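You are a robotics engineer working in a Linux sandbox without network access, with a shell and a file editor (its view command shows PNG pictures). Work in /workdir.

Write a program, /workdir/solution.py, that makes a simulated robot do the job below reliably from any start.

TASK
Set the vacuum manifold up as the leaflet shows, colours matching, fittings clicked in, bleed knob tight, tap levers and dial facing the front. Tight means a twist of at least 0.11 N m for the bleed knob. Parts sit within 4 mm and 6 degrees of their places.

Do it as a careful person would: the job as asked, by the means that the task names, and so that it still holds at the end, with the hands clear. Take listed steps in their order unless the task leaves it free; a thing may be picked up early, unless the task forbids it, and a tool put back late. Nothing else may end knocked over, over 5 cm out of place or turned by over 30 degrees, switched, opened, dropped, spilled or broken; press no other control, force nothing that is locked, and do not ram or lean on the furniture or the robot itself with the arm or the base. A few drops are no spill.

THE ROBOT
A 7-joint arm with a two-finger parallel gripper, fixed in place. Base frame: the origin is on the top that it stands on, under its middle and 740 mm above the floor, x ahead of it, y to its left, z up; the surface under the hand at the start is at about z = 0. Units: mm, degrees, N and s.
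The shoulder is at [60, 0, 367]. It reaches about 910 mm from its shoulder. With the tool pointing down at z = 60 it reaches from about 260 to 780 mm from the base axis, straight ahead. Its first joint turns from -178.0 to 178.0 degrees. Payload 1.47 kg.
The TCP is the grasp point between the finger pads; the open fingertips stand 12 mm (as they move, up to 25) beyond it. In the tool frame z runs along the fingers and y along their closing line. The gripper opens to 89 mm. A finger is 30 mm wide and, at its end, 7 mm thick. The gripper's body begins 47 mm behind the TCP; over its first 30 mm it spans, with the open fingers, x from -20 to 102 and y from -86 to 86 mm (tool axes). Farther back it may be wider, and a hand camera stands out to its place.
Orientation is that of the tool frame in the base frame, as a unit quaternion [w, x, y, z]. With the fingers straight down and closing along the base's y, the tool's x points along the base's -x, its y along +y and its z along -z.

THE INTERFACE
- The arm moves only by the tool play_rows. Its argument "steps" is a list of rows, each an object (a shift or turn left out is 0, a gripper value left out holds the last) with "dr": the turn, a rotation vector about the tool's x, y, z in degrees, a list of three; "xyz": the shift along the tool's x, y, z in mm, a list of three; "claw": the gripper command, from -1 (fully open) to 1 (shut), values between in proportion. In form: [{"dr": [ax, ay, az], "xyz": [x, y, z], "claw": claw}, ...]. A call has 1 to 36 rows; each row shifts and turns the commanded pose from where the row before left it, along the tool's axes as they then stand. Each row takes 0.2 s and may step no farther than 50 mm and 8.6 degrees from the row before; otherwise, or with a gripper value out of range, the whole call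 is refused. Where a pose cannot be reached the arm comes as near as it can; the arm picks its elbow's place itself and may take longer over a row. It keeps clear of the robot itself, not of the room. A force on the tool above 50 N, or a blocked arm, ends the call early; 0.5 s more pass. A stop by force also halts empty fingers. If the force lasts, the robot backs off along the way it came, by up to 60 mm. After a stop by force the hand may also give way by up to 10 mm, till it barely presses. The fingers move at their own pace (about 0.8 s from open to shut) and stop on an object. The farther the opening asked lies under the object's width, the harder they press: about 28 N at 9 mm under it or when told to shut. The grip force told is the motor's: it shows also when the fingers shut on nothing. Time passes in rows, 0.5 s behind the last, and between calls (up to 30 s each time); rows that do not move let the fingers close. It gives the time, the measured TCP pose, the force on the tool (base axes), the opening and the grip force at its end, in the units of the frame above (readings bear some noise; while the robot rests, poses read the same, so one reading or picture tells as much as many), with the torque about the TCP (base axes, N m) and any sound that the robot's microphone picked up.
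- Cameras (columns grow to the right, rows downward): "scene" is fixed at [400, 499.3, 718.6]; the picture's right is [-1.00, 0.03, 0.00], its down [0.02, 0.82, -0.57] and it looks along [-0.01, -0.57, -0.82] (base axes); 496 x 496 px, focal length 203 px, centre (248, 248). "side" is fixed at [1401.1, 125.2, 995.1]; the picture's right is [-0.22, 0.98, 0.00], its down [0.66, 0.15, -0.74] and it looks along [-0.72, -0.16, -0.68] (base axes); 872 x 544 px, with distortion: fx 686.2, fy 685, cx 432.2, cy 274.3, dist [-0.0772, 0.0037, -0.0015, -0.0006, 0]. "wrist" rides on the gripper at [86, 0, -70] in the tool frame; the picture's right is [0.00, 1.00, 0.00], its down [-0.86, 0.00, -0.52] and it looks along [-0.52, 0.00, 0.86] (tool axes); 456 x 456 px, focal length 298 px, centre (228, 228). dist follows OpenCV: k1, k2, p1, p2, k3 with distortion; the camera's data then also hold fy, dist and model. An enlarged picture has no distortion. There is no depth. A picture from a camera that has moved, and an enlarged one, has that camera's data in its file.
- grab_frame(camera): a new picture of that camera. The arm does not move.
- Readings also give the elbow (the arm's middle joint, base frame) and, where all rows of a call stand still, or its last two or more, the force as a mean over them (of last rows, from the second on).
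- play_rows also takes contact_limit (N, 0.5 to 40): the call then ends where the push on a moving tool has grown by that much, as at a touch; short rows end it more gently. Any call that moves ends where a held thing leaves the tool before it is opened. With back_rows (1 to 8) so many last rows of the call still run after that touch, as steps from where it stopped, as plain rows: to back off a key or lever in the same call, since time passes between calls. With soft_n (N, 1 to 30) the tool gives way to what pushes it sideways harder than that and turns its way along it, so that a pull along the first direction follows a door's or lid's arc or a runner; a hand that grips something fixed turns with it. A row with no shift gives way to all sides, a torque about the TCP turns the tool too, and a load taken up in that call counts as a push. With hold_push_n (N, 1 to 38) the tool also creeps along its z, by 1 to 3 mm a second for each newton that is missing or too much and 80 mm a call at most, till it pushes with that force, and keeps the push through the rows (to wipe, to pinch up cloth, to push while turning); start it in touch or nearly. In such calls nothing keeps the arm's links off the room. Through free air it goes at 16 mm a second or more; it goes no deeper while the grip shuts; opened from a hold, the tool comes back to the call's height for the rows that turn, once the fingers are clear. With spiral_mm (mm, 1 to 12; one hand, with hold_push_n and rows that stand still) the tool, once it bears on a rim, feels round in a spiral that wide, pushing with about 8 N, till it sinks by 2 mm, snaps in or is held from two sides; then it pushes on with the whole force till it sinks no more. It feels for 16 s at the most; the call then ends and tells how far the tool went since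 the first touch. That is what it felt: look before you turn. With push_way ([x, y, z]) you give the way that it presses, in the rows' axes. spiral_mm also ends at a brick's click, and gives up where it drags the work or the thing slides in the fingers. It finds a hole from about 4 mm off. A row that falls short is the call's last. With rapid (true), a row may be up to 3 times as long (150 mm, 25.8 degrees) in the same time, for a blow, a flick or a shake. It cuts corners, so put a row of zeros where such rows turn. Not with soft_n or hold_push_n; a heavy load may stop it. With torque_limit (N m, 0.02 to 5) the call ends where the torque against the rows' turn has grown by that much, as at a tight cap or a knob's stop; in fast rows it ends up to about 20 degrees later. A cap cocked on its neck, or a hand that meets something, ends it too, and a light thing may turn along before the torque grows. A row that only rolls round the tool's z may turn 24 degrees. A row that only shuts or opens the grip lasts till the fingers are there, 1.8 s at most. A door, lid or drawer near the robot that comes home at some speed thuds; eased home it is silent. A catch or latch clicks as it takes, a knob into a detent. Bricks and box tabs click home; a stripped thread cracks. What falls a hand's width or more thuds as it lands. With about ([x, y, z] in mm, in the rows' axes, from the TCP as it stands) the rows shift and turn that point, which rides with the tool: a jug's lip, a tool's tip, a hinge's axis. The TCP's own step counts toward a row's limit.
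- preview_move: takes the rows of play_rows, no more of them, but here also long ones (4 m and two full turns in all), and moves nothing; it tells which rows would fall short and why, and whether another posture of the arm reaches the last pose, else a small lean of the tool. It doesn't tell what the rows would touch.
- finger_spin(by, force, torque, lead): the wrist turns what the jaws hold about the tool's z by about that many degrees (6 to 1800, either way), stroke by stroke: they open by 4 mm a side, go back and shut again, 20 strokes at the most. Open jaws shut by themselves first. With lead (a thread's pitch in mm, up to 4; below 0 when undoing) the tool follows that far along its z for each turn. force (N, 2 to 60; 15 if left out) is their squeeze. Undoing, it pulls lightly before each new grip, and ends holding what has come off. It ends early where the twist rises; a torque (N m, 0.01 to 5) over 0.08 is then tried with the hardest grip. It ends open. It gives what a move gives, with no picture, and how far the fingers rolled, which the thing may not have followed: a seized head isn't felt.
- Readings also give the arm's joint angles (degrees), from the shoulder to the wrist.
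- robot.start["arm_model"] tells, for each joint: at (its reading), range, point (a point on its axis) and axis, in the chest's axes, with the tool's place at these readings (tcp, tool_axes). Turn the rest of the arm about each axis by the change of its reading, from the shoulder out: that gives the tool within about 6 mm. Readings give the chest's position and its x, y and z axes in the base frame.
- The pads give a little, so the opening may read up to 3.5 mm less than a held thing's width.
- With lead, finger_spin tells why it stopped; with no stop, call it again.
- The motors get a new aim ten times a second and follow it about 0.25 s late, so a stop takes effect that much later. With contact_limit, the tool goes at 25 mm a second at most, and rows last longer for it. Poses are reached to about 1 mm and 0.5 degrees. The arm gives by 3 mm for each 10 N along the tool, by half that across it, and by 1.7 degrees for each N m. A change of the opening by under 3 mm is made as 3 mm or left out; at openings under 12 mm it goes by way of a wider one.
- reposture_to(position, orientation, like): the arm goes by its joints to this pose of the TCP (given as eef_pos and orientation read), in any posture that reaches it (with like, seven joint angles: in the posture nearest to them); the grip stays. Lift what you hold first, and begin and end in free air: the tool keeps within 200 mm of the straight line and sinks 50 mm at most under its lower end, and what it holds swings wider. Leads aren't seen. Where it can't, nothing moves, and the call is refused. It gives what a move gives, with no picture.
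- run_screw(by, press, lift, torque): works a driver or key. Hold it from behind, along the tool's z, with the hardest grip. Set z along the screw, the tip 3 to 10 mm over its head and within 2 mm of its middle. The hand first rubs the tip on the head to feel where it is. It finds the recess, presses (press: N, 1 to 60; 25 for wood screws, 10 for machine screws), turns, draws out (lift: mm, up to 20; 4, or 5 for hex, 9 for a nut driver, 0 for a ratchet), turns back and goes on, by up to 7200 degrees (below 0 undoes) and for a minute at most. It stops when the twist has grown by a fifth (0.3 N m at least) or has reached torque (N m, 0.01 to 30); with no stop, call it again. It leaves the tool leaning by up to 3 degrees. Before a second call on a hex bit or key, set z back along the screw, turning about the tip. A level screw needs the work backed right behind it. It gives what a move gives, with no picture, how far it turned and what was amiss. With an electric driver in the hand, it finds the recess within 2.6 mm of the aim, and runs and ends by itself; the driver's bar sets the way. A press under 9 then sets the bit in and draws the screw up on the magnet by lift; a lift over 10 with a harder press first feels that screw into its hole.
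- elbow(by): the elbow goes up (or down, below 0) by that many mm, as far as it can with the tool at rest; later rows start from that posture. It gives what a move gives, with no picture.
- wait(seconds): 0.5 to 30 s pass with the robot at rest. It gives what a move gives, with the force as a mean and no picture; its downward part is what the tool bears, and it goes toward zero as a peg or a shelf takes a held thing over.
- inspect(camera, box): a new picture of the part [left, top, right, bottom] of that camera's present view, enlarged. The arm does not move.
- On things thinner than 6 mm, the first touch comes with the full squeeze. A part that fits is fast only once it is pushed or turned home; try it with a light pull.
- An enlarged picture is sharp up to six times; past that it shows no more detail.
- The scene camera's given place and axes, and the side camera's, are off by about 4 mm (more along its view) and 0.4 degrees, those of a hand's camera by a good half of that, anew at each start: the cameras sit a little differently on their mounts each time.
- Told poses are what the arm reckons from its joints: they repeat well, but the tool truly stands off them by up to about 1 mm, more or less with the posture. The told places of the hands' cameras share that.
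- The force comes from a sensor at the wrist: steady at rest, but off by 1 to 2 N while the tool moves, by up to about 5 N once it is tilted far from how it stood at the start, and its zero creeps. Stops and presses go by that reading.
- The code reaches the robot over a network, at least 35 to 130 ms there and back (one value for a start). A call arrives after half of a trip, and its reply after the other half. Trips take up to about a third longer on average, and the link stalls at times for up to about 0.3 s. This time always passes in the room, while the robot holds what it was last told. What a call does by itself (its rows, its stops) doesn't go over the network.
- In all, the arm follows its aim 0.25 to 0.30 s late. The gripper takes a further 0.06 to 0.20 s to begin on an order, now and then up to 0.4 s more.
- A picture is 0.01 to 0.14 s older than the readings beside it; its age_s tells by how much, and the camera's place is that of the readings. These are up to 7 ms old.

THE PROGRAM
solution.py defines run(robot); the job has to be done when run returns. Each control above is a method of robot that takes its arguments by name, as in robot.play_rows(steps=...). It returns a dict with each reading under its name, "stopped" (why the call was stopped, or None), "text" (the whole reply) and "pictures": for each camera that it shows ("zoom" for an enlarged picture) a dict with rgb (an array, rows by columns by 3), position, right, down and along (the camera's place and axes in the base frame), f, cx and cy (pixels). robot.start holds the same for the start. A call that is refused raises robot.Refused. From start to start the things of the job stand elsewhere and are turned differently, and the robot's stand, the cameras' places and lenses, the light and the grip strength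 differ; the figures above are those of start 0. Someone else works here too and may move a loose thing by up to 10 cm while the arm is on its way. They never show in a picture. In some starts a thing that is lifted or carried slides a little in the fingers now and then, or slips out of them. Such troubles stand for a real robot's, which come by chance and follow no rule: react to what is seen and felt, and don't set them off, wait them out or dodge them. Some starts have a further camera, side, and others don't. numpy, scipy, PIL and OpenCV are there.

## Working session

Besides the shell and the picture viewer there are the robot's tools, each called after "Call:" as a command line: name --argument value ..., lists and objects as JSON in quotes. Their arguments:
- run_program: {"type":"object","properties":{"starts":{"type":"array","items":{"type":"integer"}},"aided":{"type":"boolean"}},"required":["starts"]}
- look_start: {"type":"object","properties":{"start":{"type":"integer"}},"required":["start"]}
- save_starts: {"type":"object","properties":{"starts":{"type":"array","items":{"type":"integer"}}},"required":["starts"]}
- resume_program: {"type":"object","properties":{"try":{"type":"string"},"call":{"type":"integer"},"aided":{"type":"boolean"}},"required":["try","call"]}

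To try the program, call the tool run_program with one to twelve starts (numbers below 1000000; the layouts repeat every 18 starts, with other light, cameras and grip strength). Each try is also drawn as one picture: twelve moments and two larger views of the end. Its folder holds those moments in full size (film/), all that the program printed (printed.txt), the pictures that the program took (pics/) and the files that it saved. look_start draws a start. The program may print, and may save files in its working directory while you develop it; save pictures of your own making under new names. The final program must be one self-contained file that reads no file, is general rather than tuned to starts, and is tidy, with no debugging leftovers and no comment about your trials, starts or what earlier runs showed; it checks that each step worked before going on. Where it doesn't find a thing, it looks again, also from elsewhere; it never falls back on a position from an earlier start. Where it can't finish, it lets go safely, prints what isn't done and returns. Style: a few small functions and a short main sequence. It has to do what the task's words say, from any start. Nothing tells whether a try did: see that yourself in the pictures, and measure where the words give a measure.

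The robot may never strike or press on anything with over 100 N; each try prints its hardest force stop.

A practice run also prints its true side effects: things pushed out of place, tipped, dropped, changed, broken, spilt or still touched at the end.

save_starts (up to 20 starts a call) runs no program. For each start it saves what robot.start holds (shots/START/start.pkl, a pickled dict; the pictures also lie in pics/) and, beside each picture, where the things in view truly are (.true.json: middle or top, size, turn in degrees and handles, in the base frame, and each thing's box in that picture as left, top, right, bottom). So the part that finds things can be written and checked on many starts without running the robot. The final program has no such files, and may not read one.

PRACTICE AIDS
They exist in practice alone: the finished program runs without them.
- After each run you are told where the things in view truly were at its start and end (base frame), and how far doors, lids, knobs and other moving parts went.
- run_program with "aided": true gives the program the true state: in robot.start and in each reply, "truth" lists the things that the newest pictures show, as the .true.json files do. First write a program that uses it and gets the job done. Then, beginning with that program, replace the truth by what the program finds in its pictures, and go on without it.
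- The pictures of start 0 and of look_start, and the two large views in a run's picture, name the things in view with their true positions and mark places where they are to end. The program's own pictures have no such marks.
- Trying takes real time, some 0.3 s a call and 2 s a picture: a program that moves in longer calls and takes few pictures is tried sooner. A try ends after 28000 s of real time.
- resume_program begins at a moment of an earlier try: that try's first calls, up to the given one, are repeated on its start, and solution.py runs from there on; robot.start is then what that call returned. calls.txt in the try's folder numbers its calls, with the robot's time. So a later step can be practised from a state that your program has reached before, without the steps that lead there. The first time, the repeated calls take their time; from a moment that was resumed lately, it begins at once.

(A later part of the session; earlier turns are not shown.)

View /tmp/m.png

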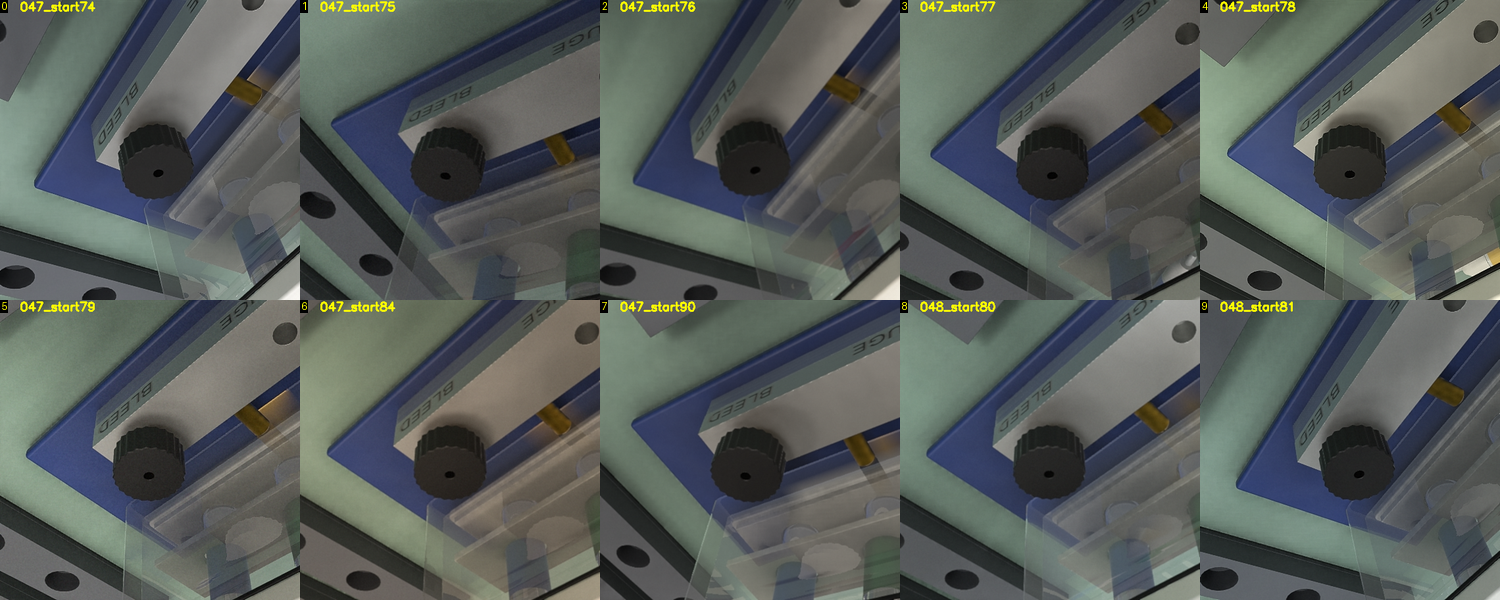

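```bash
cd /workdir && md5sum solution.py dev/final_A.py && wc -l src/* && cat src/i_steps.py
```

```text
6c91d2f93dc355de169b016e36c3ad1a  solution.py
6c91d2f93dc355de169b016e36c3ad1a  dev/final_A.py
   87 src/a_geometry.py
  191 src/b_models.py
  392 src/c_vision.py
  144 src/d_arm.py
  128 src/e_room.py
  216 src/f_station.py
  206 src/g_plan.py
  109 src/h_seats.py
  349 src/i_steps.py
 1822 total

# ---------------------------------------------------------------- taking and leaving

def hover(station, part, grasp):
    station.arm.open_to(grasp.wide)
    pose = grasp.settled(part) @ grasp.tool
    station.travel(pose, max(50, 95 - hand_floor(pose, grasp.wide)))


def grip(station, part, grasp):
    """Goes down onto a part from just above it and shuts the fingers on it."""
    arm, pose = station.arm, part.pose @ grasp.tool
    arm.move(raised(pose, 12), 10, contact_limit=8)
    arm.move(pose, 3, contact_limit=8)
    arm.open_to(0)
    if abs(arm.width - grasp.width + 1) > 3.5:
        arm.open_to(grasp.wide)
        raise Setback(f"the fingers did not shut on the {part} as they should")
    grasp.tool = grasp.first = grasp.tool @ twist(untwist(inv(pose) @ arm.pose) * (1, 0, 1, 0, 1, 0))
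    station.held, station.grasp, station.taken_from, part.handled = part, grasp, part.pose, True


def pick(station, part, grasp, views):
    """Takes a loose part and lifts it till it is free to go."""
    arm = station.arm
    hover(station, part, grasp)
    view = station.close_view(part.cloud())
    found = resting_fit(part, views + [view], (3, 1.5, 0.8))
    note_hover(station, found, view)
    if likeness_in(found, [view]) < 0.4 and view.shows(found.cloud()).mean() > 0.5:
        raise Setback(f"the {part} has moved")
    part.pose, grasp.swivel = grasp.settled(squared(found)), None
    grip(station, part, grasp)
    arm.move(raised(arm.pose, 15), 5)
    way = (station.cluttered_room().way_out(arm.width, station.load()) - arm.pose)[:3, 3]
    if way.any():
        arm.move(shift(way) @ arm.pose, 5, contact_limit=8)
        station.taken_from = shift(way) @ station.taken_from


def has_slid(station):
    """Sees how the part sits in the fingers now, and tells whether that has changed much."""
    station.check_hold()
    grasp, view = station.grasp, station.close_view(station.held.cloud())
    before = station.held.at(view.tool @ inv(grasp.tool))
    found = fit_in_hand(before, view)
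    note_grasp(station, view, before, found)
    grasp.tool = inv(found.pose) @ view.tool
    return np.abs(untwist(inv(before.pose) @ found.pose)).max() > 2


def bring_over(station, place, height):
    """Brings the held part well above a place, and tells whether it is still held as it was."""
    station.travel(place @ station.grasp.tool, max(height + 30, 110 - place[2, 3]))
    return not has_slid(station)


def release(station):
    arm = station.arm
    arm.open_to(station.grasp.leave)
    station.held = None
    arm.move(raised(arm.pose, 20), 5)
    arm.move(raised(arm.pose, 40))


def put_down(station, place):
    """Puts the held part down on the bench."""
    arm, grasp, pose = station.arm, station.grasp, station.arm.pose
    if np.linalg.norm((pose - place @ grasp.tool)[:2, 3]) > 3 or pose[2, 3] > (place @ grasp.tool)[2, 3] + 20:
        bring_over(station, place, 20)
        fits = access(station.cluttered_room(), station.held.at(place), grasp, LEAVING)[1]
        pose = place @ (grasp.tool if fits else grasp.first)
        station.travel(pose, 110)
        arm.move(raised(pose, 30), 15)
    arm.slide(raised(arm.pose, (place @ grasp.first - arm.pose)[2, 3] - 8), 3, contact_limit=4)
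    station.check_hold()
    release(station)


def back_off(station):
    """After a setback: puts a part that is still held back where it came from, and lifts the hand clear."""
    arm = station.arm
    with suppress(*SETBACKS):
        if station.held:
            station.check_hold()
            station.grasp.leave = station.grasp.wide
            if arm.pose[2, 3] > (station.taken_from @ station.grasp.first)[2, 3] + 20:
                arm.slide(raised(arm.pose, 25), 4, contact_limit=10)
            put_down(station, station.taken_from)
    with suppress(*SETBACKS):
        if station.held:
            arm.slide(raised(arm.pose, -hand_floor(arm.pose, arm.width)), 4, contact_limit=4)
            station.held.pose = arm.pose @ inv(station.grasp.tool)
            release(station)
    with suppress(*SETBACKS):
        arm.move(raised(arm.pose, np.clip(110 - hand_floor(arm.pose, arm.width), 40, 110)), 10)
        arm.open_to(FULLY_OPEN)


# ---------------------------------------------------------------- putting in

def carry(station, place):
    """Brings the held part over its hole. If it slides in the fingers, the hand may have to stand another way there."""
    part, grasp = station.held, station.grasp
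    for _ in range(4):
        if bring_over(station, place, SEATS[part.kind][2]):
            return place
        _, leave, place = best_place(station.cluttered_room(), part, grasp, places(station, part))
        if place is None:
            break
        grasp.leave = leave
    raise Setback(f"the {part} has slid too far in the fingers")


def lower(station, place):
    """Lowers the held part till it touches something, and returns its height above the place."""
    arm = station.arm
    station.check_hold()
    height = station.held.pose[2, 3] - place[2, 3]
    if arm.slide(raised(arm.pose, -height - 7), 2 + max(height, 0) // 12, contact_limit=4):
        raise Setback(f"there is nothing under the {station.held}")
    station.check_hold()
    note(station, place, "down")
    return station.held.pose[2, 3] - place[2, 3]


def lift_out(station, place, height):
    """Lifts the held part till its foot is so high over its hole. Tells whether it came, rather than holding on."""
    arm = station.arm
    rise = (place @ station.grasp.tool - arm.pose)[2, 3] + SEATS[station.held.kind][2] + height
    return rise <= 0 or arm.slide(raised(arm.pose, rise), 3, contact_limit=7)


def enters(station, place, aside):
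    """Lowers the held part so much beside the place, and tells whether it has gone into its hole."""
    arm, kind = station.arm, station.held.kind
    if not lift_out(station, place, 5):
        lower(station, place)
        return True
    arm.move(shift(aside) @ raised(place @ station.grasp.tool, SEATS[kind][2] + 5), 5, contact_limit=7)
    left = lower(station, place)
    if kind == "cartridge":
        return arm.press(19, 3.3) > 2.2 and arm.pushed > 7
    enough = min(0.55 * SEATS[kind][2], 8)
    for snag in (2.5, enough, enough):
        if kind == "knob" or left < snag or arm.rub() < 1:
            break
        left = lower(station, place)
    return kind == "knob" or left < enough


def insert(station, place):
    """Puts the held part into its hole, trying round about if it lands on the rim."""
    arm, part = station.arm, station.held
    place = carry(station, place)
    note_state(station, f"{part} over")
    arm.heard.clear()
    for number in range(11):
        if enters(station, place, 1.1 * number ** 0.5 * turn(Z, 137.5 * number)[:3, 0]) or arm.clicked():
            break
        if (number % 4 == 1 or part.kind == "cartridge") and lift_out(station, place, 10):
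            place = carry(station, place)
    else:
        raise Setback(f"the {part} does not go in")
    release(station)
    facing = np.abs(untwist(inv(seat(station, part)) @ place)).max() < 1 and slant(place @ station.grasp.tool) < 12
    part.pose = place if part.kind in FLATS else seat(station, part)
    part.square = part.kind not in FLATS or (facing and station.grasp.width == FLATS[part.kind][1])
    part.done = part.kind in DROP_IN or arm.clicked()


def plan(station, part, aside):
    """The grasp with which to move a part, where to, and whether that is its hole rather than a stop on the way."""
    room, goals = station.cluttered_room(part), places(station, part)
    cost, grasp, place = NO_WAY if aside else plan_transfer(room, part, grasps(part), goals)
    if cost > 5.5 + 5 * (part.kind in FLATS) and part.detours < 3:
        _, way_round, stop = plan_detour(room, station.manifold, part, goals, min(cost + 2, 22))
        if way_round:
            return way_round, stop, False
    return grasp, place, True


def make_room(station, part):
    """Moves the loose part that lies nearest to this one out of the way."""
    tree = cKDTree(part.cloud())
    near = [(-tree.query(other.cloud())[0].min() - 25 * other.detours, other) for other in station.known(part)
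            if other in station.parts and not in_hole(station, other)]
    if not near or ranked(near)[0][0] < -70:
        raise Setback(f"the fingers cannot get at the {part}")
    other = ranked(near)[0][1]
    other.detours += 1
    bring(station, other, aside=True)


def bring(station, part, aside=False):
    """Takes a loose part to its hole, or else to where it can be gripped better."""
    if not aside:
        sight_hole(station, part)
    views = station.examine(part) or look_at_seat(station, part) or station.search(part)
    part.done, part.square = False, part.kind not in FLATS
    if in_hole(station, part):
        return
    part.pose = squared(part).pose
    grasp, place, direct = plan(station, part, aside)
    if grasp is None:
        return None if aside else make_room(station, part)
    note_plan(station, part, grasp, place, direct)
    station.tried += [grasp.settled(part) @ grasp.tool, place @ grasp.tool]
    pick(station, part, grasp, views)
    if direct:
        insert(station, place)
    else:
        put_down(station, place)
        part.detours += 1
    del station.tried[-2:]


# ---------------------------------------------------------------- making fast

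def from_above(station, part, tip, opening, yaws, turns=(0,)):
    """The tool's best pose on a part in its hole, pointing down with its tip at a spot, with room for some turns."""
    room, options = station.room(part), []
    for yaw in yaws:
        tool = shift(tip) @ turn(Z, yaw) @ turn(Y, 180) @ shift(0, 0, -fingertip(opening))
        poses = [part.pose @ turn(Z, angle) @ tool for angle in turns]
        first = room.posture(poses[0])
        if first is not None and room.posture(poses[-1], first) is not None:
            gap = min(room.gap(pose, opening, 10) for pose in poses)
            if gap > 0.5:
                options.append((gap - abs(first[6] - station.arm.joints[6]) / 200, tool))
    if not options:
        raise Setback(f"the fingers cannot get at the {part}")
    return ranked(options)[0][1]


def turn_to_front(station, part):
    """Grips a fitting that stands in its hole by its flat faces, and turns it."""
    arm, (tip, width), askew = station.arm, FLATS[part.kind], azimuth(station, part)
    back, seen = np.clip(-askew, -100, 100), apply(part.pose, tip)
    part.pose = seat(station, part) @ shift(0, 0, 1.5 * (not part.done)) @ turn(Z, askew)
    goal = part.pose @ turn(Z, back)
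    tool = from_above(station, part, tip, width + 10, (0, 180), np.linspace(0, back, 13))
    grasp = Grasp(tool, width, width + 16, width + 10)
    part.pose = shift((seen - apply(part.pose, tip)) * (0.5, 0.5, 0)) @ part.pose
    hover(station, part, grasp)
    grip(station, part, grasp)
    station.held = None
    turned = all(arm.slide(goal @ tool, contact_limit=15, torque_limit=0.5) for _ in range(2))
    note(station, goal, "turned")
    release(station)
    part.pose, part.square = goal, turned and back == -askew


def push_home(station, part):
    """Presses a part into its hole with the shut fingertips, no harder than it takes to click, and sets it upright."""
    arm, points = station.arm, CLOUDS[part.kind]
    top = points[np.linalg.norm(points[:, :2], axis=1) < 10, 2].max()
    lean = part.pose[:3, 2] * (top, top, 0) * (part.kind == "cartridge")
    part.pose = seat(station, part) @ turn(Z, azimuth(station, part))
    pose = shift(lean) @ part.pose @ from_above(station, part, (0, 0, top), 0, range(0, 360, 30))
    arm.open_to(0)
    station.travel(pose, 60)
    arm.move(raised(pose, 14), 10, contact_limit=6)
    arm.heard.clear()
    if arm.slide(raised(pose, -6), 2, contact_limit=4) or arm.pose[2, 3] > pose[2, 3] + 9:
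        part.pose = None
        raise Setback(f"the {part} does not stand in its hole")
    height = (arm.pose - pose)[2, 3]
    height -= arm.press(8 if part.kind in DROP_IN else 39, aside=-lean)
    part.done = arm.clicked() or height < 2
    note_pushed(station, height, lean)
    arm.move(raised(arm.pose, 50), 10)


def tighten(station, knob):
    """Screws the knob in by short strokes, for which the hand has room beside the tank, till it twice resists.

    If it never does and can be lifted, it has missed its thread and is put in again.
    """
    arm, resisted = station.arm, 0
    knob.pose = seat(station, knob)
    grasp = Grasp(from_above(station, knob, (0, 0, 18), 42, (90, 270), (-20, 20)), 27.6, 42, 42)
    pose = knob.pose @ grasp.tool
    hover(station, knob, grasp)
    arm.move(raised(pose, 4), 6, contact_limit=8)
    for stroke in range(64):
        arm.move(raised(pose, max(4 - stroke / 9, 0)) @ turn(Z, -20), contact_limit=10)
        arm.call("finger_spin", by=40, force=15, torque=0.15, lead=1)
        resisted = resisted + 1 if "torque asked for" in arm.text else 0
        if resisted == 2:
            note(station, None, f"tight after {stroke}")
            knob.done = True
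            arm.move(pose, contact_limit=10)
            arm.move(raised(pose, 70), 10)
            return
    knob.pose = raised(knob.pose, 6)
    grip(station, knob, grasp)
    if arm.slide(raised(arm.pose, 10), 2, contact_limit=6):
        insert(station, seat(station, knob))
    else:
        release(station)
    raise Setback("the knob is not tight yet")


# ---------------------------------------------------------------- the job

def advance(station, part):
    """Does the next thing that the part needs. Tells whether it is finished."""
    if not in_hole(station, part):
        bring(station, part)
    elif part.kind == "vial":
        return True
    elif not look_at_seat(station, part):
        part.pose = None
        raise Setback(f"the {part} is not seen in its hole")
    elif part.kind in FLATS and (not part.square or abs(azimuth(station, part)) > (7 if part.done else 5)):
        turn_to_front(station, part)
    elif not part.done or offset(station, part)[2] > 3.5:
        (tighten if part.kind == "knob" else push_home)(station, part)
    else:
        part.pose = seat(station, part) @ twist(offset(station, part) * (1, 1, 0, 0, 0, 1) * (part.kind in LARGE))
        return True
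    return False


def persist(station, step, *arguments, tries=20):
    """Repeats a step till it tells that it is finished, backing off after each setback, unless one keeps recurring."""
    setbacks = []
    for _ in range(tries):
        try:
            if step(station, *arguments):
                return True
        except SETBACKS as setback:
            print(f"Setback: {setback}.")
            back_off(station)
            setbacks.append(str(setback))
            if setbacks.count(str(setback)) > 6:
                break
    return False


def run(robot):
    station = Station(robot)
    to_do = list(station.parts)
    if persist(station, Station.take_stock, tries=3):
        while to_do and persist(station, advance, to_do[0]):
            to_do.pop(0)
    back_off(station)
    print("Not done: " + ", ".join(map(str, to_do)) if to_do else "The manifold is set up.")
```

```bash
cd /workdir && cat src/h_seats.py && cat dev/margin.py && cat dev/full.py && cat dev/state.sh dev/build.sh dev/final.sh
```

```text
# ---------------------------------------------------------------- where the parts belong

# For each kind: what takes it, the height of its foot there when it is home, and how far the foot is then sunk in.
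SEATS = {
    "carrier": ("manifold", TANK_FLOOR, TANK_RIM - TANK_FLOOR),
    "vial": ("carrier", 4, 28),
    "lid": ("manifold", TANK_RIM - 21, 21),
    "knob": ("manifold", BAR_TOP - 7, 7),
    "nipple": ("manifold", BAR_TOP - 12, 12),
    "gauge": ("manifold", BAR_TOP - 11, 11),
    "tap": ("lid", 43 - 8, 8),
    "cartridge": ("tap", 35 - 8, 8),
}
DROP_IN = ("carrier", "vial", "lid")
# The parts that have to face the front: how far down the fingertips go to turn them, and the width there.
FLATS = {"gauge": ((0, 0, 50), 22), "tap": ((0, -4.7, 12), 22)}


def host(station, part):
    kind = SEATS[part.kind][0]
    return station.manifold if kind == "manifold" else station.part(kind, part.colour)


def seat(station, part):
    """The part's pose when it is home."""
    base = host(station, part)
    x, y = (BAR_X[part.kind], BAR_Y) if part.kind in BAR_X else (0, 0)
    if part.kind in ("vial", "tap"):
        x = PORT_X[part.colour]
    pose = base.pose if base is station.manifold or base.done else seat(station, base)
    return pose @ shift(x, y, SEATS[part.kind][1])


def places(station, part):
    """The poses in which to put the part in, with a cost where it would have to be turned afterwards."""
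    angles = {"lid": [0], "carrier": [0, 180]}.get(part.kind, range(0, 360, 15))
    return [(5 * (angle != 0 and part.kind in FLATS), seat(station, part) @ turn(Z, angle)) for angle in angles]


def offset(station, part):
    """How far the part is from its seat: along x, y and z, and about them."""
    return untwist(inv(seat(station, part)) @ part.pose)


def azimuth(station, part):
    return heading((inv(seat(station, part)) @ part.pose)[:3, 0])


def in_hole(station, part):
    return part.pose is not None and (np.abs(offset(station, part)[:3]) < (5, 5, 9)).all()


def move_with_fittings(station, thing, pose):
    for part in station.parts:
        if host(station, part) is thing and in_hole(station, part):
            move_with_fittings(station, part, pose @ inv(thing.pose) @ part.pose)
    thing.pose = pose


def follow_manifold(station):
    """Looks for the manifold around its last place."""
    manifold = station.manifold
    if station.aim_camera(apply(manifold.pose, (0, BAR_Y, 0)), 520):
        for score, found in sightings(manifold, [station.wide_view()], [])[:1]:
            if score > SURE:
                move_with_fittings(station, manifold, found.pose)


def sight_hole(station, part):
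    """Measures where the part's hole is now: the lid and the carrier have play, and the manifold stands loose."""
    base = station.part("lid") if part.kind == "cartridge" else host(station, part)
    hole = apply(seat(station, part), (0, 0, SEATS[part.kind][2]))
    if part.kind in LARGE:
        hole = apply(base.pose, (0, BAR_Y, BAR_TOP))
    station.arm.open_to(FULLY_OPEN)
    views = station.look_over(hole, 85, (0, 180, 270, 90), 10)
    found = fit_lengthwise(base, views, (3, 3, 0.05, 0.02, 0.02, 1)) if views else base
    note_host(station, base, found, views)
    if likeness_in(found, views) < 0.35:
        follow_manifold(station)
        raise Setback(f"the {base} is not where it was")
    move_with_fittings(station, base, found.pose)


def look_at_seat(station, part):
    """Looks for the part in its hole, and notes just how it stands; returns the views of it, if it is there."""
    home = part.at(seat(station, part))
    station.arm.open_to(FULLY_OPEN)
    sides = ((0, 180, 270, 90), 10) if part.kind in DROP_IN else ((225, 315, 270, 180, 0), 40)
    views = station.look_over(home.middle(), 140 if part.kind in LARGE else 60, *sides)
    for view in views:
        view.colour_blind = part.kind not in DROP_IN
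    start = raised(home.pose, 3 * (not part.done and part.kind not in DROP_IN))
    if in_hole(station, part):
        start = start @ turn(Z, azimuth(station, part))
    lean = 0.3 if part.kind in LARGE else 3
    leeway = (4, 4, 3, lean, lean, 2 if part.kind in LARGE else 8 if part.kind in FLATS else 0.1)
    options = []
    for angle in range(0, 360, 20 if part.kind in FLATS else 360) if views else ():
        found = fit(part.at(start @ turn(Z, angle)), views, leeway)
        merit = likeness_in(found, views) * sum(edge_support(found, view, 0.2) for view in views)
        options.append((merit * (1.1 if abs(wrap(angle)) < 30 else 1), found))
    for _, found in ranked(options)[:1]:
        note_seen(station, part, found, views)
        if likeness_in(found, views) > 0.48:
            part.pose = found.pose
            return views
    return []
import numpy as np
def report(name,yaw,v):
    "v: carrier, lid, 4 vials, 4 cartridges, nipple, gauge (x y each)"
    v=np.reshape(v,(-1,2)).astype(float); a=np.radians(yaw); R=np.array([[np.cos(a),-np.sin(a)],[np.sin(a),np.cos(a)]])
    nom=np.array([(0,0),(0,0)]+[(x,0) for x in(-80,-36,36,80)]*2+[(-66,-65),(0,-65)])
    e=v@R-nom; e-=e[-2:].mean(0); n=np.linalg.norm(e,axis=1)
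    print(name,'carrier',e[0].round(1),'%.1f'%n[0],'lid %.1f'%n[1],'| from manifold: vials %.1f carts %.1f'%(n[2:6].max(),n[6:10].max()),'| from holder: vials %.1f carts %.1f'%(np.linalg.norm(e[2:6]-e[0],axis=1).max(),np.linalg.norm(e[6:10]-e[1],axis=1).max()))
if __name__=='__main__':
  report(74,0,[399,330,399,331,318,328,363,329,436,330,479,330,319,331,363,331,435,331,479,331,334,266,400,267])
  report(75,0,[399,279,401,282,318,279,362,280,435,279,479,278,321,282,365,282,437,282,481,281,334,217,400,217])
  report(76,0,[399,329,399,332,319,330,363,328,435,329,479,329,319,332,363,332,435,331,479,331,334,267,400,267])
  report(77,-45,[554,-84,552,-83,497,-28,528,-59,580,-109,611,-141,496,-26,527,-58,577,-109,608,-140,460,-82,507,-129])
  report(78,-45,[516,-48,517,-48,460,9,491,-22,541,-73,573,-104,461,9,492,-22,542,-73,574,-105,425,-48,471,-94])
  report(79,-45,[518,-119,518,-120,462,-63,493,-94,544,-146,575,-176,462,-63,493,-94,544,-145,575,-176,425,-119,472,-165])
  report(84,-45,[514,-49,516,-47,458,8,489,-23,540,-75,570,-106,460,10,491,-22,541,-73,572,-104,425,-47,471,-94])
  report(90,180,[499,-232,499,-231,578,-233,535,-233,463,-232,418,-233,579,-231,535,-231,463,-231,419,-231,566,-167,500,-167])
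  report(80,-135,[519,190,518,188,576,247,544,216,493,165,462,133,574,245,543,214,492,163,461,132,518,282,472,235])
  report(81,0,[349,283,349,280,268,283,312,282,384,283,429,283,269,280,313,280,385,280,428,280,284,217,350,217])
def run(robot):
    import traceback
    st=begin(robot); t0=time.time(); out=[]; setbacks=[]
    global back_off
    plain=back_off
    def back_off(s): setbacks.append(s.arm.robot.n); print('  (setback at #%d)'%s.arm.robot.n); plain(s)
    try:
        if st.manifold.pose is None: persist(st,Station.take_stock,tries=3)
        for part in st.parts:
            if not part.done and (host(st,part) is st.manifold or host(st,part).done) and str(part) not in globals().get('SKIP',()):
                save(st,str(part))
                if not persist(st,advance,part,tries=20): print('FAILED',part); out.append(str(part)); part.done=False
                if str(part)==globals().get('STOP') or len(out)>3: break
                if time.time()-t0>5400: out.append('TIME after '+str(part)); break
    except Exception: traceback.print_exc(file=__import__('sys').stdout); out.append('CRASH')
    plain(st); print('\n'*3000+f'calls {st.arm.robot.n} real {time.time()-t0:.0f} cpu {time.process_time():.0f} setbacks {len(setbacks)} failed',out)
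#!/bin/bash
# state.sh file.pkl -> /tmp/state.py
echo "STATE='$(gzip -c $1 | base64 -w0)'" > /tmp/state.py; echo $1
#!/bin/bash
# usage: build.sh [extra dev files...]
cd /workdir; python3 - "$@" <<'P'
import sys,glob
fs=sorted(glob.glob('src/*.py'))+sys.argv[1:]
open('solution.py','w').write('\n\n\n'.join(open(f).read().strip('\n') for f in fs)+'\n')
P
python3 -c "import ast;ast.parse(open('/workdir/solution.py').read())" && wc -l solution.py
#!/bin/bash
# builds the clean solution.py: src without the note*() hook lines
cd /workdir; python3 - <<'P'
import glob,re,ast
s='\n\n\n'.join(open(f).read().strip('\n') for f in sorted(glob.glob('src/*.py')))+'\n'
s=re.sub(r'(?m)^ +note(_\w+)?\(.*\n','',s)
ast.parse(s); open('solution.py','w').write(s)
P
wc -l solution.py; grep -n "note[_(]" solution.py
```

```bash
cd /workdir && cat src/d_arm.py src/f_station.py
```

```text
# ---------------------------------------------------------------- the arm

class Arm:
    """The robot's controls in terms of poses, its latest readings, and its kinematics."""

    def __init__(self, robot):
        self.robot = robot
        model = robot.start["arm_model"]
        chest = frame(np.transpose(robot.start["chest axes"]), robot.start["chest position"])
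        self.limits, self.rest = np.array(model["range"]), np.array(model["at"])
        self.points, self.axes = apply(chest, model["point"]), unit(model["axis"]) @ chest[:3, :3].T
        self.rest_tool = chest @ frame(np.transpose(model["tool_axes"]), model["tcp"])
        self.shoulder = self.points[1]
        self.heard, self.bias, self.pushed = set(), np.zeros(3), 0
        self.read(robot.start)

    def read(self, reply):
        axes = Rotation.from_quat(np.roll(reply["orientation"], -1)).as_matrix()
        self.pose = frame(axes, reply["eef_pos"] + self.bias)
        self.joints, self.width = np.array(reply["joint angles"]), reply["grip_width"]
        self.force, self.stopped, self.text = np.array(reply["contact_force"]), reply["stopped"], reply["text"]
        self.heard.update(re.findall(r"\w+", " ".join(re.findall(r"heard: (.*)", self.text))))

    def align(self, tool):
        """Brings the readings into line with the tool's place as the camera's data give it."""
        self.bias += (tool - self.pose)[:3, 3]
        self.pose = frame(self.pose[:3, :3], tool[:3, 3])

    def clicked(self):
        return bool(self.heard & {"snap", "click"})

    def call(self, control, **arguments):
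        try:
            self.read(getattr(self.robot, control)(**arguments))
        except self.robot.Refused as refusal:
            raise Setback(f"{control} was refused: {refusal}") from None

    def reckon(self, joints):
        """The tool's pose, and a point on each joint's axis and its direction, at these joint angles."""
        turns = Rotation.from_rotvec(self.axes * (joints - self.rest)[:, None], degrees=True).as_matrix()
        motion, points, axes = np.eye(4), [], []
        for point, axis, turned in zip(self.points, self.axes, turns):
            points.append(apply(motion, point))
            axes.append(motion[:3, :3] @ axis)
            motion = motion @ frame(turned, point - turned @ point)
        return motion @ self.rest_tool, np.array(points), np.array(axes)

    def posture(self, pose, near=None):
        """Joint angles, elbow up, that reach the pose with some travel to spare; None if there are none."""
        out = apply(pose, (0, 0, -245)) - self.shoulder
        if np.linalg.norm(out) > 730:
            return None
        if near is None:
            level = swing(pose[:3, 2], -Z) @ pose
            near = (heading(out), 20, 0, 90, 0, 70, wrap(heading(out) - heading(level[:3, 0])))
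        joints = np.array(near, float)
        for count in range(40):
            tool, points, axes = self.reckon(joints)
            miss = np.r_[pose[:3, 3] - tool[:3, 3], 4 * untwist(pose @ inv(tool))[3:]]
            slopes = np.c_[np.radians(np.cross(axes, tool[:3, 3] - points)), 4 * axes].T
            pull = -joints * (0, 0, 0.5, 0, 0.1, 0, 0) * max(0, 1 - count / 20)
            step = pull + slopes.T @ np.linalg.solve(slopes @ slopes.T + 1e-3 * np.eye(6), miss - slopes @ pull)
            joints += step / max(1, np.abs(step).max() / 20)
            if np.abs(step).max() < 0.3 and np.abs(miss).max() < 0.5:
                spare = (10, 10, 10, 2, 10, 10, 10)
                within = (joints > self.limits[:, 0] + spare) & (joints < self.limits[:, 1] - spare)
                return joints if within.all() and joints[3] > 20 else None
        return None

    def rows(self, goal, pace):
        change = untwist(inv(self.pose) @ goal)
        count = int(max(np.linalg.norm(change[:3]) / pace, np.linalg.norm(change[3:]) / 8)) + 1
        return [{"xyz": (change[:3] @ twist(change * i / count)[:3, :3] / count).tolist(),
                 "dr": (change[3:] / count).tolist()} for i in range(count)]

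    def play(self, rows, **options):
        """Plays any number of rows. Tells whether they ran without a stop."""
        for first in range(0, len(rows), 36):
            self.call("play_rows", steps=rows[first:first + 36], **options)
            if self.stopped:
                return False
        return True

    def slide(self, goal, pace=30, **options):
        """Goes straight to a pose, by so many mm a row. Tells whether it got there."""
        return self.play(self.rows(goal, pace), **options) and np.linalg.norm((self.pose - goal)[:3, 3]) < 12

    def move(self, goal, pace=30, **options):
        if not self.slide(goal, pace, **options):
            raise Setback(f"the hand was held up ({self.stopped or 'out of reach'})")

    def sweep(self, joints):
        """Goes evenly in all joints to a posture; where the robot finds no way of its own, by straight steps."""
        for between in np.linspace(self.joints, joints, int(np.abs(joints - self.joints).max() / 50) + 2)[1:]:
            pose = self.reckon(between)[0]
            try:
                self.call("reposture_to", position=pose[:3, 3].tolist(), like=between.tolist(),
                          orientation=np.roll(Rotation.from_matrix(pose[:3, :3]).as_quat(), 1).tolist())
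            except Setback:
                for step in np.linspace(self.joints, between, 6)[1:]:
                    self.move(self.reckon(step)[0])
            if self.stopped:
                raise Setback(f"the arm was held up ({self.stopped})")

    def open_to(self, width):
        self.call("play_rows", steps=[{"claw": float(np.clip((44.6 - width) / 45, -1, 1))}])

    def nudge(self, *steps):
        """Shifts the tool by these steps along the base's axes."""
        return self.play([{"xyz": (step @ self.pose[:3, :3]).tolist()} for step in steps])

    def downward(self):
        """The way to aim for a push straight down: under load the arm gives outward."""
        return -Z - 0.5 * unit((self.pose[:3, 3] - self.shoulder) * (1, 1, 0))

    def press(self, force, depth=12, aside=(0, 0, 0)):
        """Presses down till a click, a force or a depth, and eases off again. Returns how far the tool sank.

        Each step steers the tool back to its line, or to so much beside that.
        """
        start, rest, sent, gone = self.pose, self.force, np.zeros(3), np.zeros(3)
        for _ in range(24):
            load = self.force - rest
            self.pushed = load[2]
            if self.clicked() or load[2] > force or -gone[2] > depth:
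                break
            step = 2.2 * self.downward() + np.clip(aside - gone + 0.6 * load, -2, 2) * (1, 1, 0)
            if not self.nudge(step):
                return -gone[2]
            sent, gone = sent + step, (self.pose - start)[:3, 3]
            note_press(self, rest, sent, gone)
        self.nudge(*[(gone - sent) / 4] * 4)
        note_press(self, rest, None, (self.pose - start)[:3, 3])
        return -gone[2]

    def rub(self):
        """Circles twice under a growing light push, so that a part slips off an edge. Returns how far the tool sank."""
        start = self.pose
        path = np.array([k / 6 * self.downward() + 1.7 * (0 < k < 18) * turn(Z, 45 * k)[:3, 0] for k in range(19)])
        if self.nudge(*np.diff(path, axis=0)):
            note_press(self, 0, path[-1], (self.pose - start)[:3, 3])
            self.nudge(*[((self.pose - start)[:3, 3] - path[-1]) / 2] * 2)
        return (start - self.pose)[2, 3]

# ---------------------------------------------------------------- the station as seen

FRAME = 456
SURE = 0.5


class Station:
    """The arm, its camera, what is known of the things, and the part that the hand holds."""

    def __init__(self, robot):
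        self.arm = Arm(robot)
        self.lens, self.tint = CAMERA.copy(), None
        self.focal = robot.start["pictures"]["wrist"]["f"]
        self.manifold, self.leaflet = Thing("manifold"), Thing("leaflet")
        self.parts = [Thing("carrier"), *(Thing("vial", c) for c in COLOURS), Thing("lid"), Thing("knob"),
                      Thing("nipple"), Thing("gauge"), *(Thing(k, c) for k in ("tap", "cartridge") for c in COLOURS)]
        stand, plate = Thing("stand", pose=np.eye(4)), Thing("plate", pose=np.eye(4))
        self.things = [stand, self.manifold, self.leaflet, *self.parts, plate]
        self.held = self.grasp = self.taken_from = self.clutter = None
        self.tried, self.dice = [], np.random.default_rng(0)

    def part(self, kind, colour=""):
        return next(part for part in self.parts if part.kind == kind and part.colour in ("", colour))

    def known(self, *without):
        return [thing for thing in self.things if thing.pose is not None and thing not in (*without, self.held)]

    def room(self, *without):
        return Room(self.arm, self.known(*without))

    def cluttered_room(self, *without):
        return Room(self.arm, self.known(*without), self.clutter.points(), self.tried)

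    def check_hold(self):
        """Makes sure that the held part is still between the fingers, and notes where that is."""
        if abs(self.arm.width - self.grasp.width + 1) > 3.5:
            part, self.held = self.held, None
            part.pose = shift((self.arm.pose[:3, 3] - part.middle()) * (1, 1, 0)) @ part.set_on(0).pose
            raise Setback(f"the fingers are {self.arm.width} mm apart and do not hold the {part}")
        self.held.pose = self.arm.pose @ inv(self.grasp.tool)

    def load(self, sways=(0,)):
        """The held part's points in the tool frame, with these turns on the pads."""
        points = apply(inv(self.grasp.tool), CLOUDS[self.held.kind][::5]) if self.held else np.zeros((1, 3))
        return np.concatenate([apply(about((0, 0, 13), turn(Y, angle)), points) for angle in sways])

    def travel(self, goal, above=0):
        """Takes the hand to a pose, or to so much above it, over everything and then straight down."""
        near, goal = self.arm.posture(goal), raised(goal, above)
        up, over = self.room().route(goal, self.arm.width, self.load((0, 12, -12)), near)
        if up[2, 3] > self.arm.pose[2, 3] + 1:
            self.arm.move(up)
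        self.arm.sweep(over)
        if self.arm.pose[2, 3] > goal[2, 3] + 3:
            self.arm.move(goal)

    def photograph(self, *boxes):
        """One view from an enlarged picture of a box, or from those of the four quarters of the frame."""
        self.arm.call("wait", seconds=0.5)
        shots = [self.arm.robot.inspect(camera="wrist", box=[int(b) for b in box])["pictures"]["zoom"] for box in boxes]
        if self.tint is None:
            self.tint = bench_tint(shots[0]["rgb"])
        tint = np.array((-0.12, -0.15)) if self.tint is None else self.tint
        tiles = [levelled(shot["rgb"], tint) for shot in shots]
        rgb = tiles[0] if len(tiles) == 1 else np.vstack([np.hstack(tiles[:2]), np.hstack(tiles[2:])])
        shot = shots[0]
        tool = frame(np.transpose([shot["right"], shot["down"], shot["along"]]), shot["position"]) @ inv(CAMERA)
        self.arm.align(tool)
        return View(rgb, shot["f"], (shot["cx"], shot["cy"]), tool, self.lens, self.arm.width, tint)

    def wide_view(self):
        half = FRAME // 2
        return self.photograph(*[(x, y, x + half, y + half) for y in (0, half) for x in (0, half)])

    def close_view(self, points, margin=10):
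        """A view enlarged so that it just shows these points and so many mm around them."""
        local = apply(inv(self.arm.pose @ self.lens), np.reshape(points, (-1, 3)))
        pixels = np.clip(FRAME / 2 + self.focal * local[:, :2] / np.maximum(local[:, 2:], 20), 0, FRAME)
        size = int(np.clip(np.ptp(pixels, axis=0).max() + 2 * margin * self.focal / local[:, 2].mean(), 76, FRAME))
        corner = np.clip((pixels.min(0) + pixels.max(0) - size) / 2, 0, FRAME - size).astype(int)
        return self.photograph((*corner, *(corner + size)))

    def aim_camera(self, point, distance, slant=0, toward=0, yaws=range(0, 360, 30)):
        """Points the camera at a point, from above or slanted toward a heading, by the shortest move."""
        room, options = self.room(), []
        for yaw in yaws:
            camera = (shift(point) @ turn(turn(Z, toward)[:3, 1], slant) @ turn(Z, yaw) @ turn(X, 180)
                      @ shift(0, 0, -distance) @ turn(X, -8))
            pose = camera @ inv(self.lens)
            joints = room.posture(pose)
            if joints is not None and room.passes(joints, self.arm.width, self.load()):
                options.append((np.abs(joints - self.arm.joints) @ (1, 1, 1, 1, 1, 1, 0.4) + abs(joints[4]), pose))
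        for _, pose in sorted(options, key=lambda option: option[0]):
            with suppress(Setback):
                self.travel(pose)
                return True
        return False

    def find_manifold(self):
        self.arm.open_to(FULLY_OPEN)
        start = heading(self.arm.pose[:3, 3] - self.arm.shoulder)
        for offset, radius in itertools.product((0, 45, -45, 90, -90), (480, 600)):
            spot = self.arm.shoulder * (1, 1, 0) + radius * turn(Z, start + offset)[:3, 0]
            if self.aim_camera(spot, 600, yaws=[start + offset - 90]):
                for score, found in sightings(self.manifold, [self.wide_view()], []):
                    if score > SURE:
                        self.manifold.pose = found.pose
                        self.leaflet.pose = found.pose @ shift(0, 135, 0)
                        return
        raise Setback("the manifold is nowhere to be seen")

    def calibrate(self):
        """Fits the camera's place on the hand to the fingers, and its aim to the manifold seen from several sides."""
        view = self.wide_view()
        view.hidden[:] = 0
        fit(Thing("fingers", pose=view.tool), [view], (0.01,) * 6, reaches=(6, 4, 2, 1, 0.6, 0.6),
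            lens=self.lens, lens_leeway=(2, 2, 4, 0.01, 0.01, 0.3))
        bar = apply(self.manifold.pose, (0, BAR_Y, BAR_TOP))
        front = heading(-self.manifold.pose[:3, 1])
        out = heading(bar - self.arm.shoulder) - 90
        views = []
        for yaw, distance, slant in ((0, 420, 0), (-130, 230, 10), (-60, 330, 15), (50, 230, 10), (130, 330, 15)):
            if self.aim_camera(bar, distance, slant, front, [out + yaw]):
                views.append(self.close_view(apply(self.manifold.pose, [(-130, -86, 0), (130, -86, 0)]), 25))
        lens = self.lens.copy()
        found = fit(fit_lengthwise(self.manifold, views), views, reaches=(8, 5, 3, 2, 1.5, 1, 1), lens=lens,
                    lens_leeway=(0.02, 0.02, 0.05, 0.1, 0.1, 0.03))
        if len(views) < 3 or likeness_in(found, views) < SURE:
            raise Setback("the manifold is not where it seemed to be")
        self.manifold.pose, self.lens = found.pose, lens

    def belongs(self, thing):
        """Whether a thing lies at this station; the bench goes on to others with parts of their own."""
        x, y, _ = apply(inv(self.manifold.pose), thing.middle())
        return (-460 if thing.kind in LARGE or thing.handled else -340) < x < 580 and -420 < y < 340

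    def identify(self, parts, views):
        """Looks for these parts in the pictures, giving each patch to the likeliest; returns those found."""
        placed = []
        for group in ([p for p in parts if p.kind in (*LARGE, "cartridge")], parts):
            others = [thing for thing in self.known() if thing not in parts or thing in placed]
            rivals = [thing for thing in others if thing in self.parts and thing.kind not in LARGE]
            for score, found, part in ranked((*sighting, part) for part in group if part not in placed
                                             for sighting in sightings(part, views, others, self.belongs)):
                if score > SURE and part not in placed and not any(overlap(found, other) for other in placed + rivals):
                    part.pose = found.pose
                    placed.append(part)
                    note_score(part, score)
        return placed

    def survey(self):
        """Looks the station over from above."""
        spots = ((-250, -40), (-30, -170), (190, -170), (370, -40), (200, 60), (-20, 60))
        return [self.wide_view() for x, y in spots if self.aim_camera(apply(self.manifold.pose, (x, y, 0)), 430)]

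    def look_over(self, point, radius, headings=(0, 180, 270, 90, 315, 225, 45, 135), slant=17):
        """Two slanted views of a spot, from sides where nothing stands in the way."""
        room, views, used = self.room(), [], []
        for toward in np.add(headings, heading(self.manifold.pose[:3, 0])):
            sight = point + np.outer(np.arange(80, 200, 5), turn(turn(Z, toward)[:3, 1], slant)[:3, 2])
            if (len(views) < 2 and all(abs(wrap(toward - other)) > 80 for other in used)
                    and room.distance(sight, 12) >= 12 and self.aim_camera(point, 160 + radius, slant, toward)):
                views.append(self.close_view(point, radius))
                used.append(toward)
        if not views and self.aim_camera(point, 200 + radius):
            views.append(self.close_view(point, radius))
        return views

    def examine(self, part):
        """Finds just how a loose part lies, near where it is thought to be; returns the views of it, if it is there."""
        for _ in range(3 if part.pose is not None else 0):
            before = part.middle()
            views = self.look_over(before, 160 if part.kind in LARGE else 105)
            if not self.identify([part], views):
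                break
            if np.linalg.norm(part.middle() - before) < 25:
                self.clutter.update(views, self.known())
                return views
        return []

    def search(self, part):
        """Looks for a part all over the station, starting where it was last; returns the views of it.

        The viewpoints differ each time, since a vial does not show its label from straight above.
        """
        spots = list(apply(self.manifold.pose, [(*self.dice.uniform(-70, 70, 2) + (x, y), 0)
                                                for x in range(-280, 500, 180) for y in (-200, 50)]))
        if part.pose is not None:
            last = part.middle()
            spots.sort(key=lambda spot: np.linalg.norm(spot - last))
            spots.insert(0, last + 60 * turn(Z, self.dice.uniform(0, 360))[:3, 0])
        for spot in spots:
            part.pose = None
            if self.aim_camera(spot, 420 if part.kind in LARGE else 340) and self.identify([part], [self.wide_view()]):
                if views := self.examine(part):
                    return views
        part.pose = None
        raise Setback(f"the {part} is nowhere to be seen")

    def take_stock(self):
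        """Finds the manifold, the leaflet, the parts and whatever else is in the way."""
        self.find_manifold()
        self.calibrate()
        views = self.survey()
        self.leaflet.pose = fit(self.leaflet, views, (40, 30, 0.05, 0.02, 0.02, 5),
                                reaches=(70, 50, 30, 20, 10, 5, 2)).pose
        self.identify(self.parts, views)
        self.clutter = Clutter(self.manifold.pose)
        self.clutter.update(views, self.known())
        note_stock(self, views)
        for part in self.parts:
            if part.pose is None:
                with suppress(Setback):
                    self.search(part)
        return True
```

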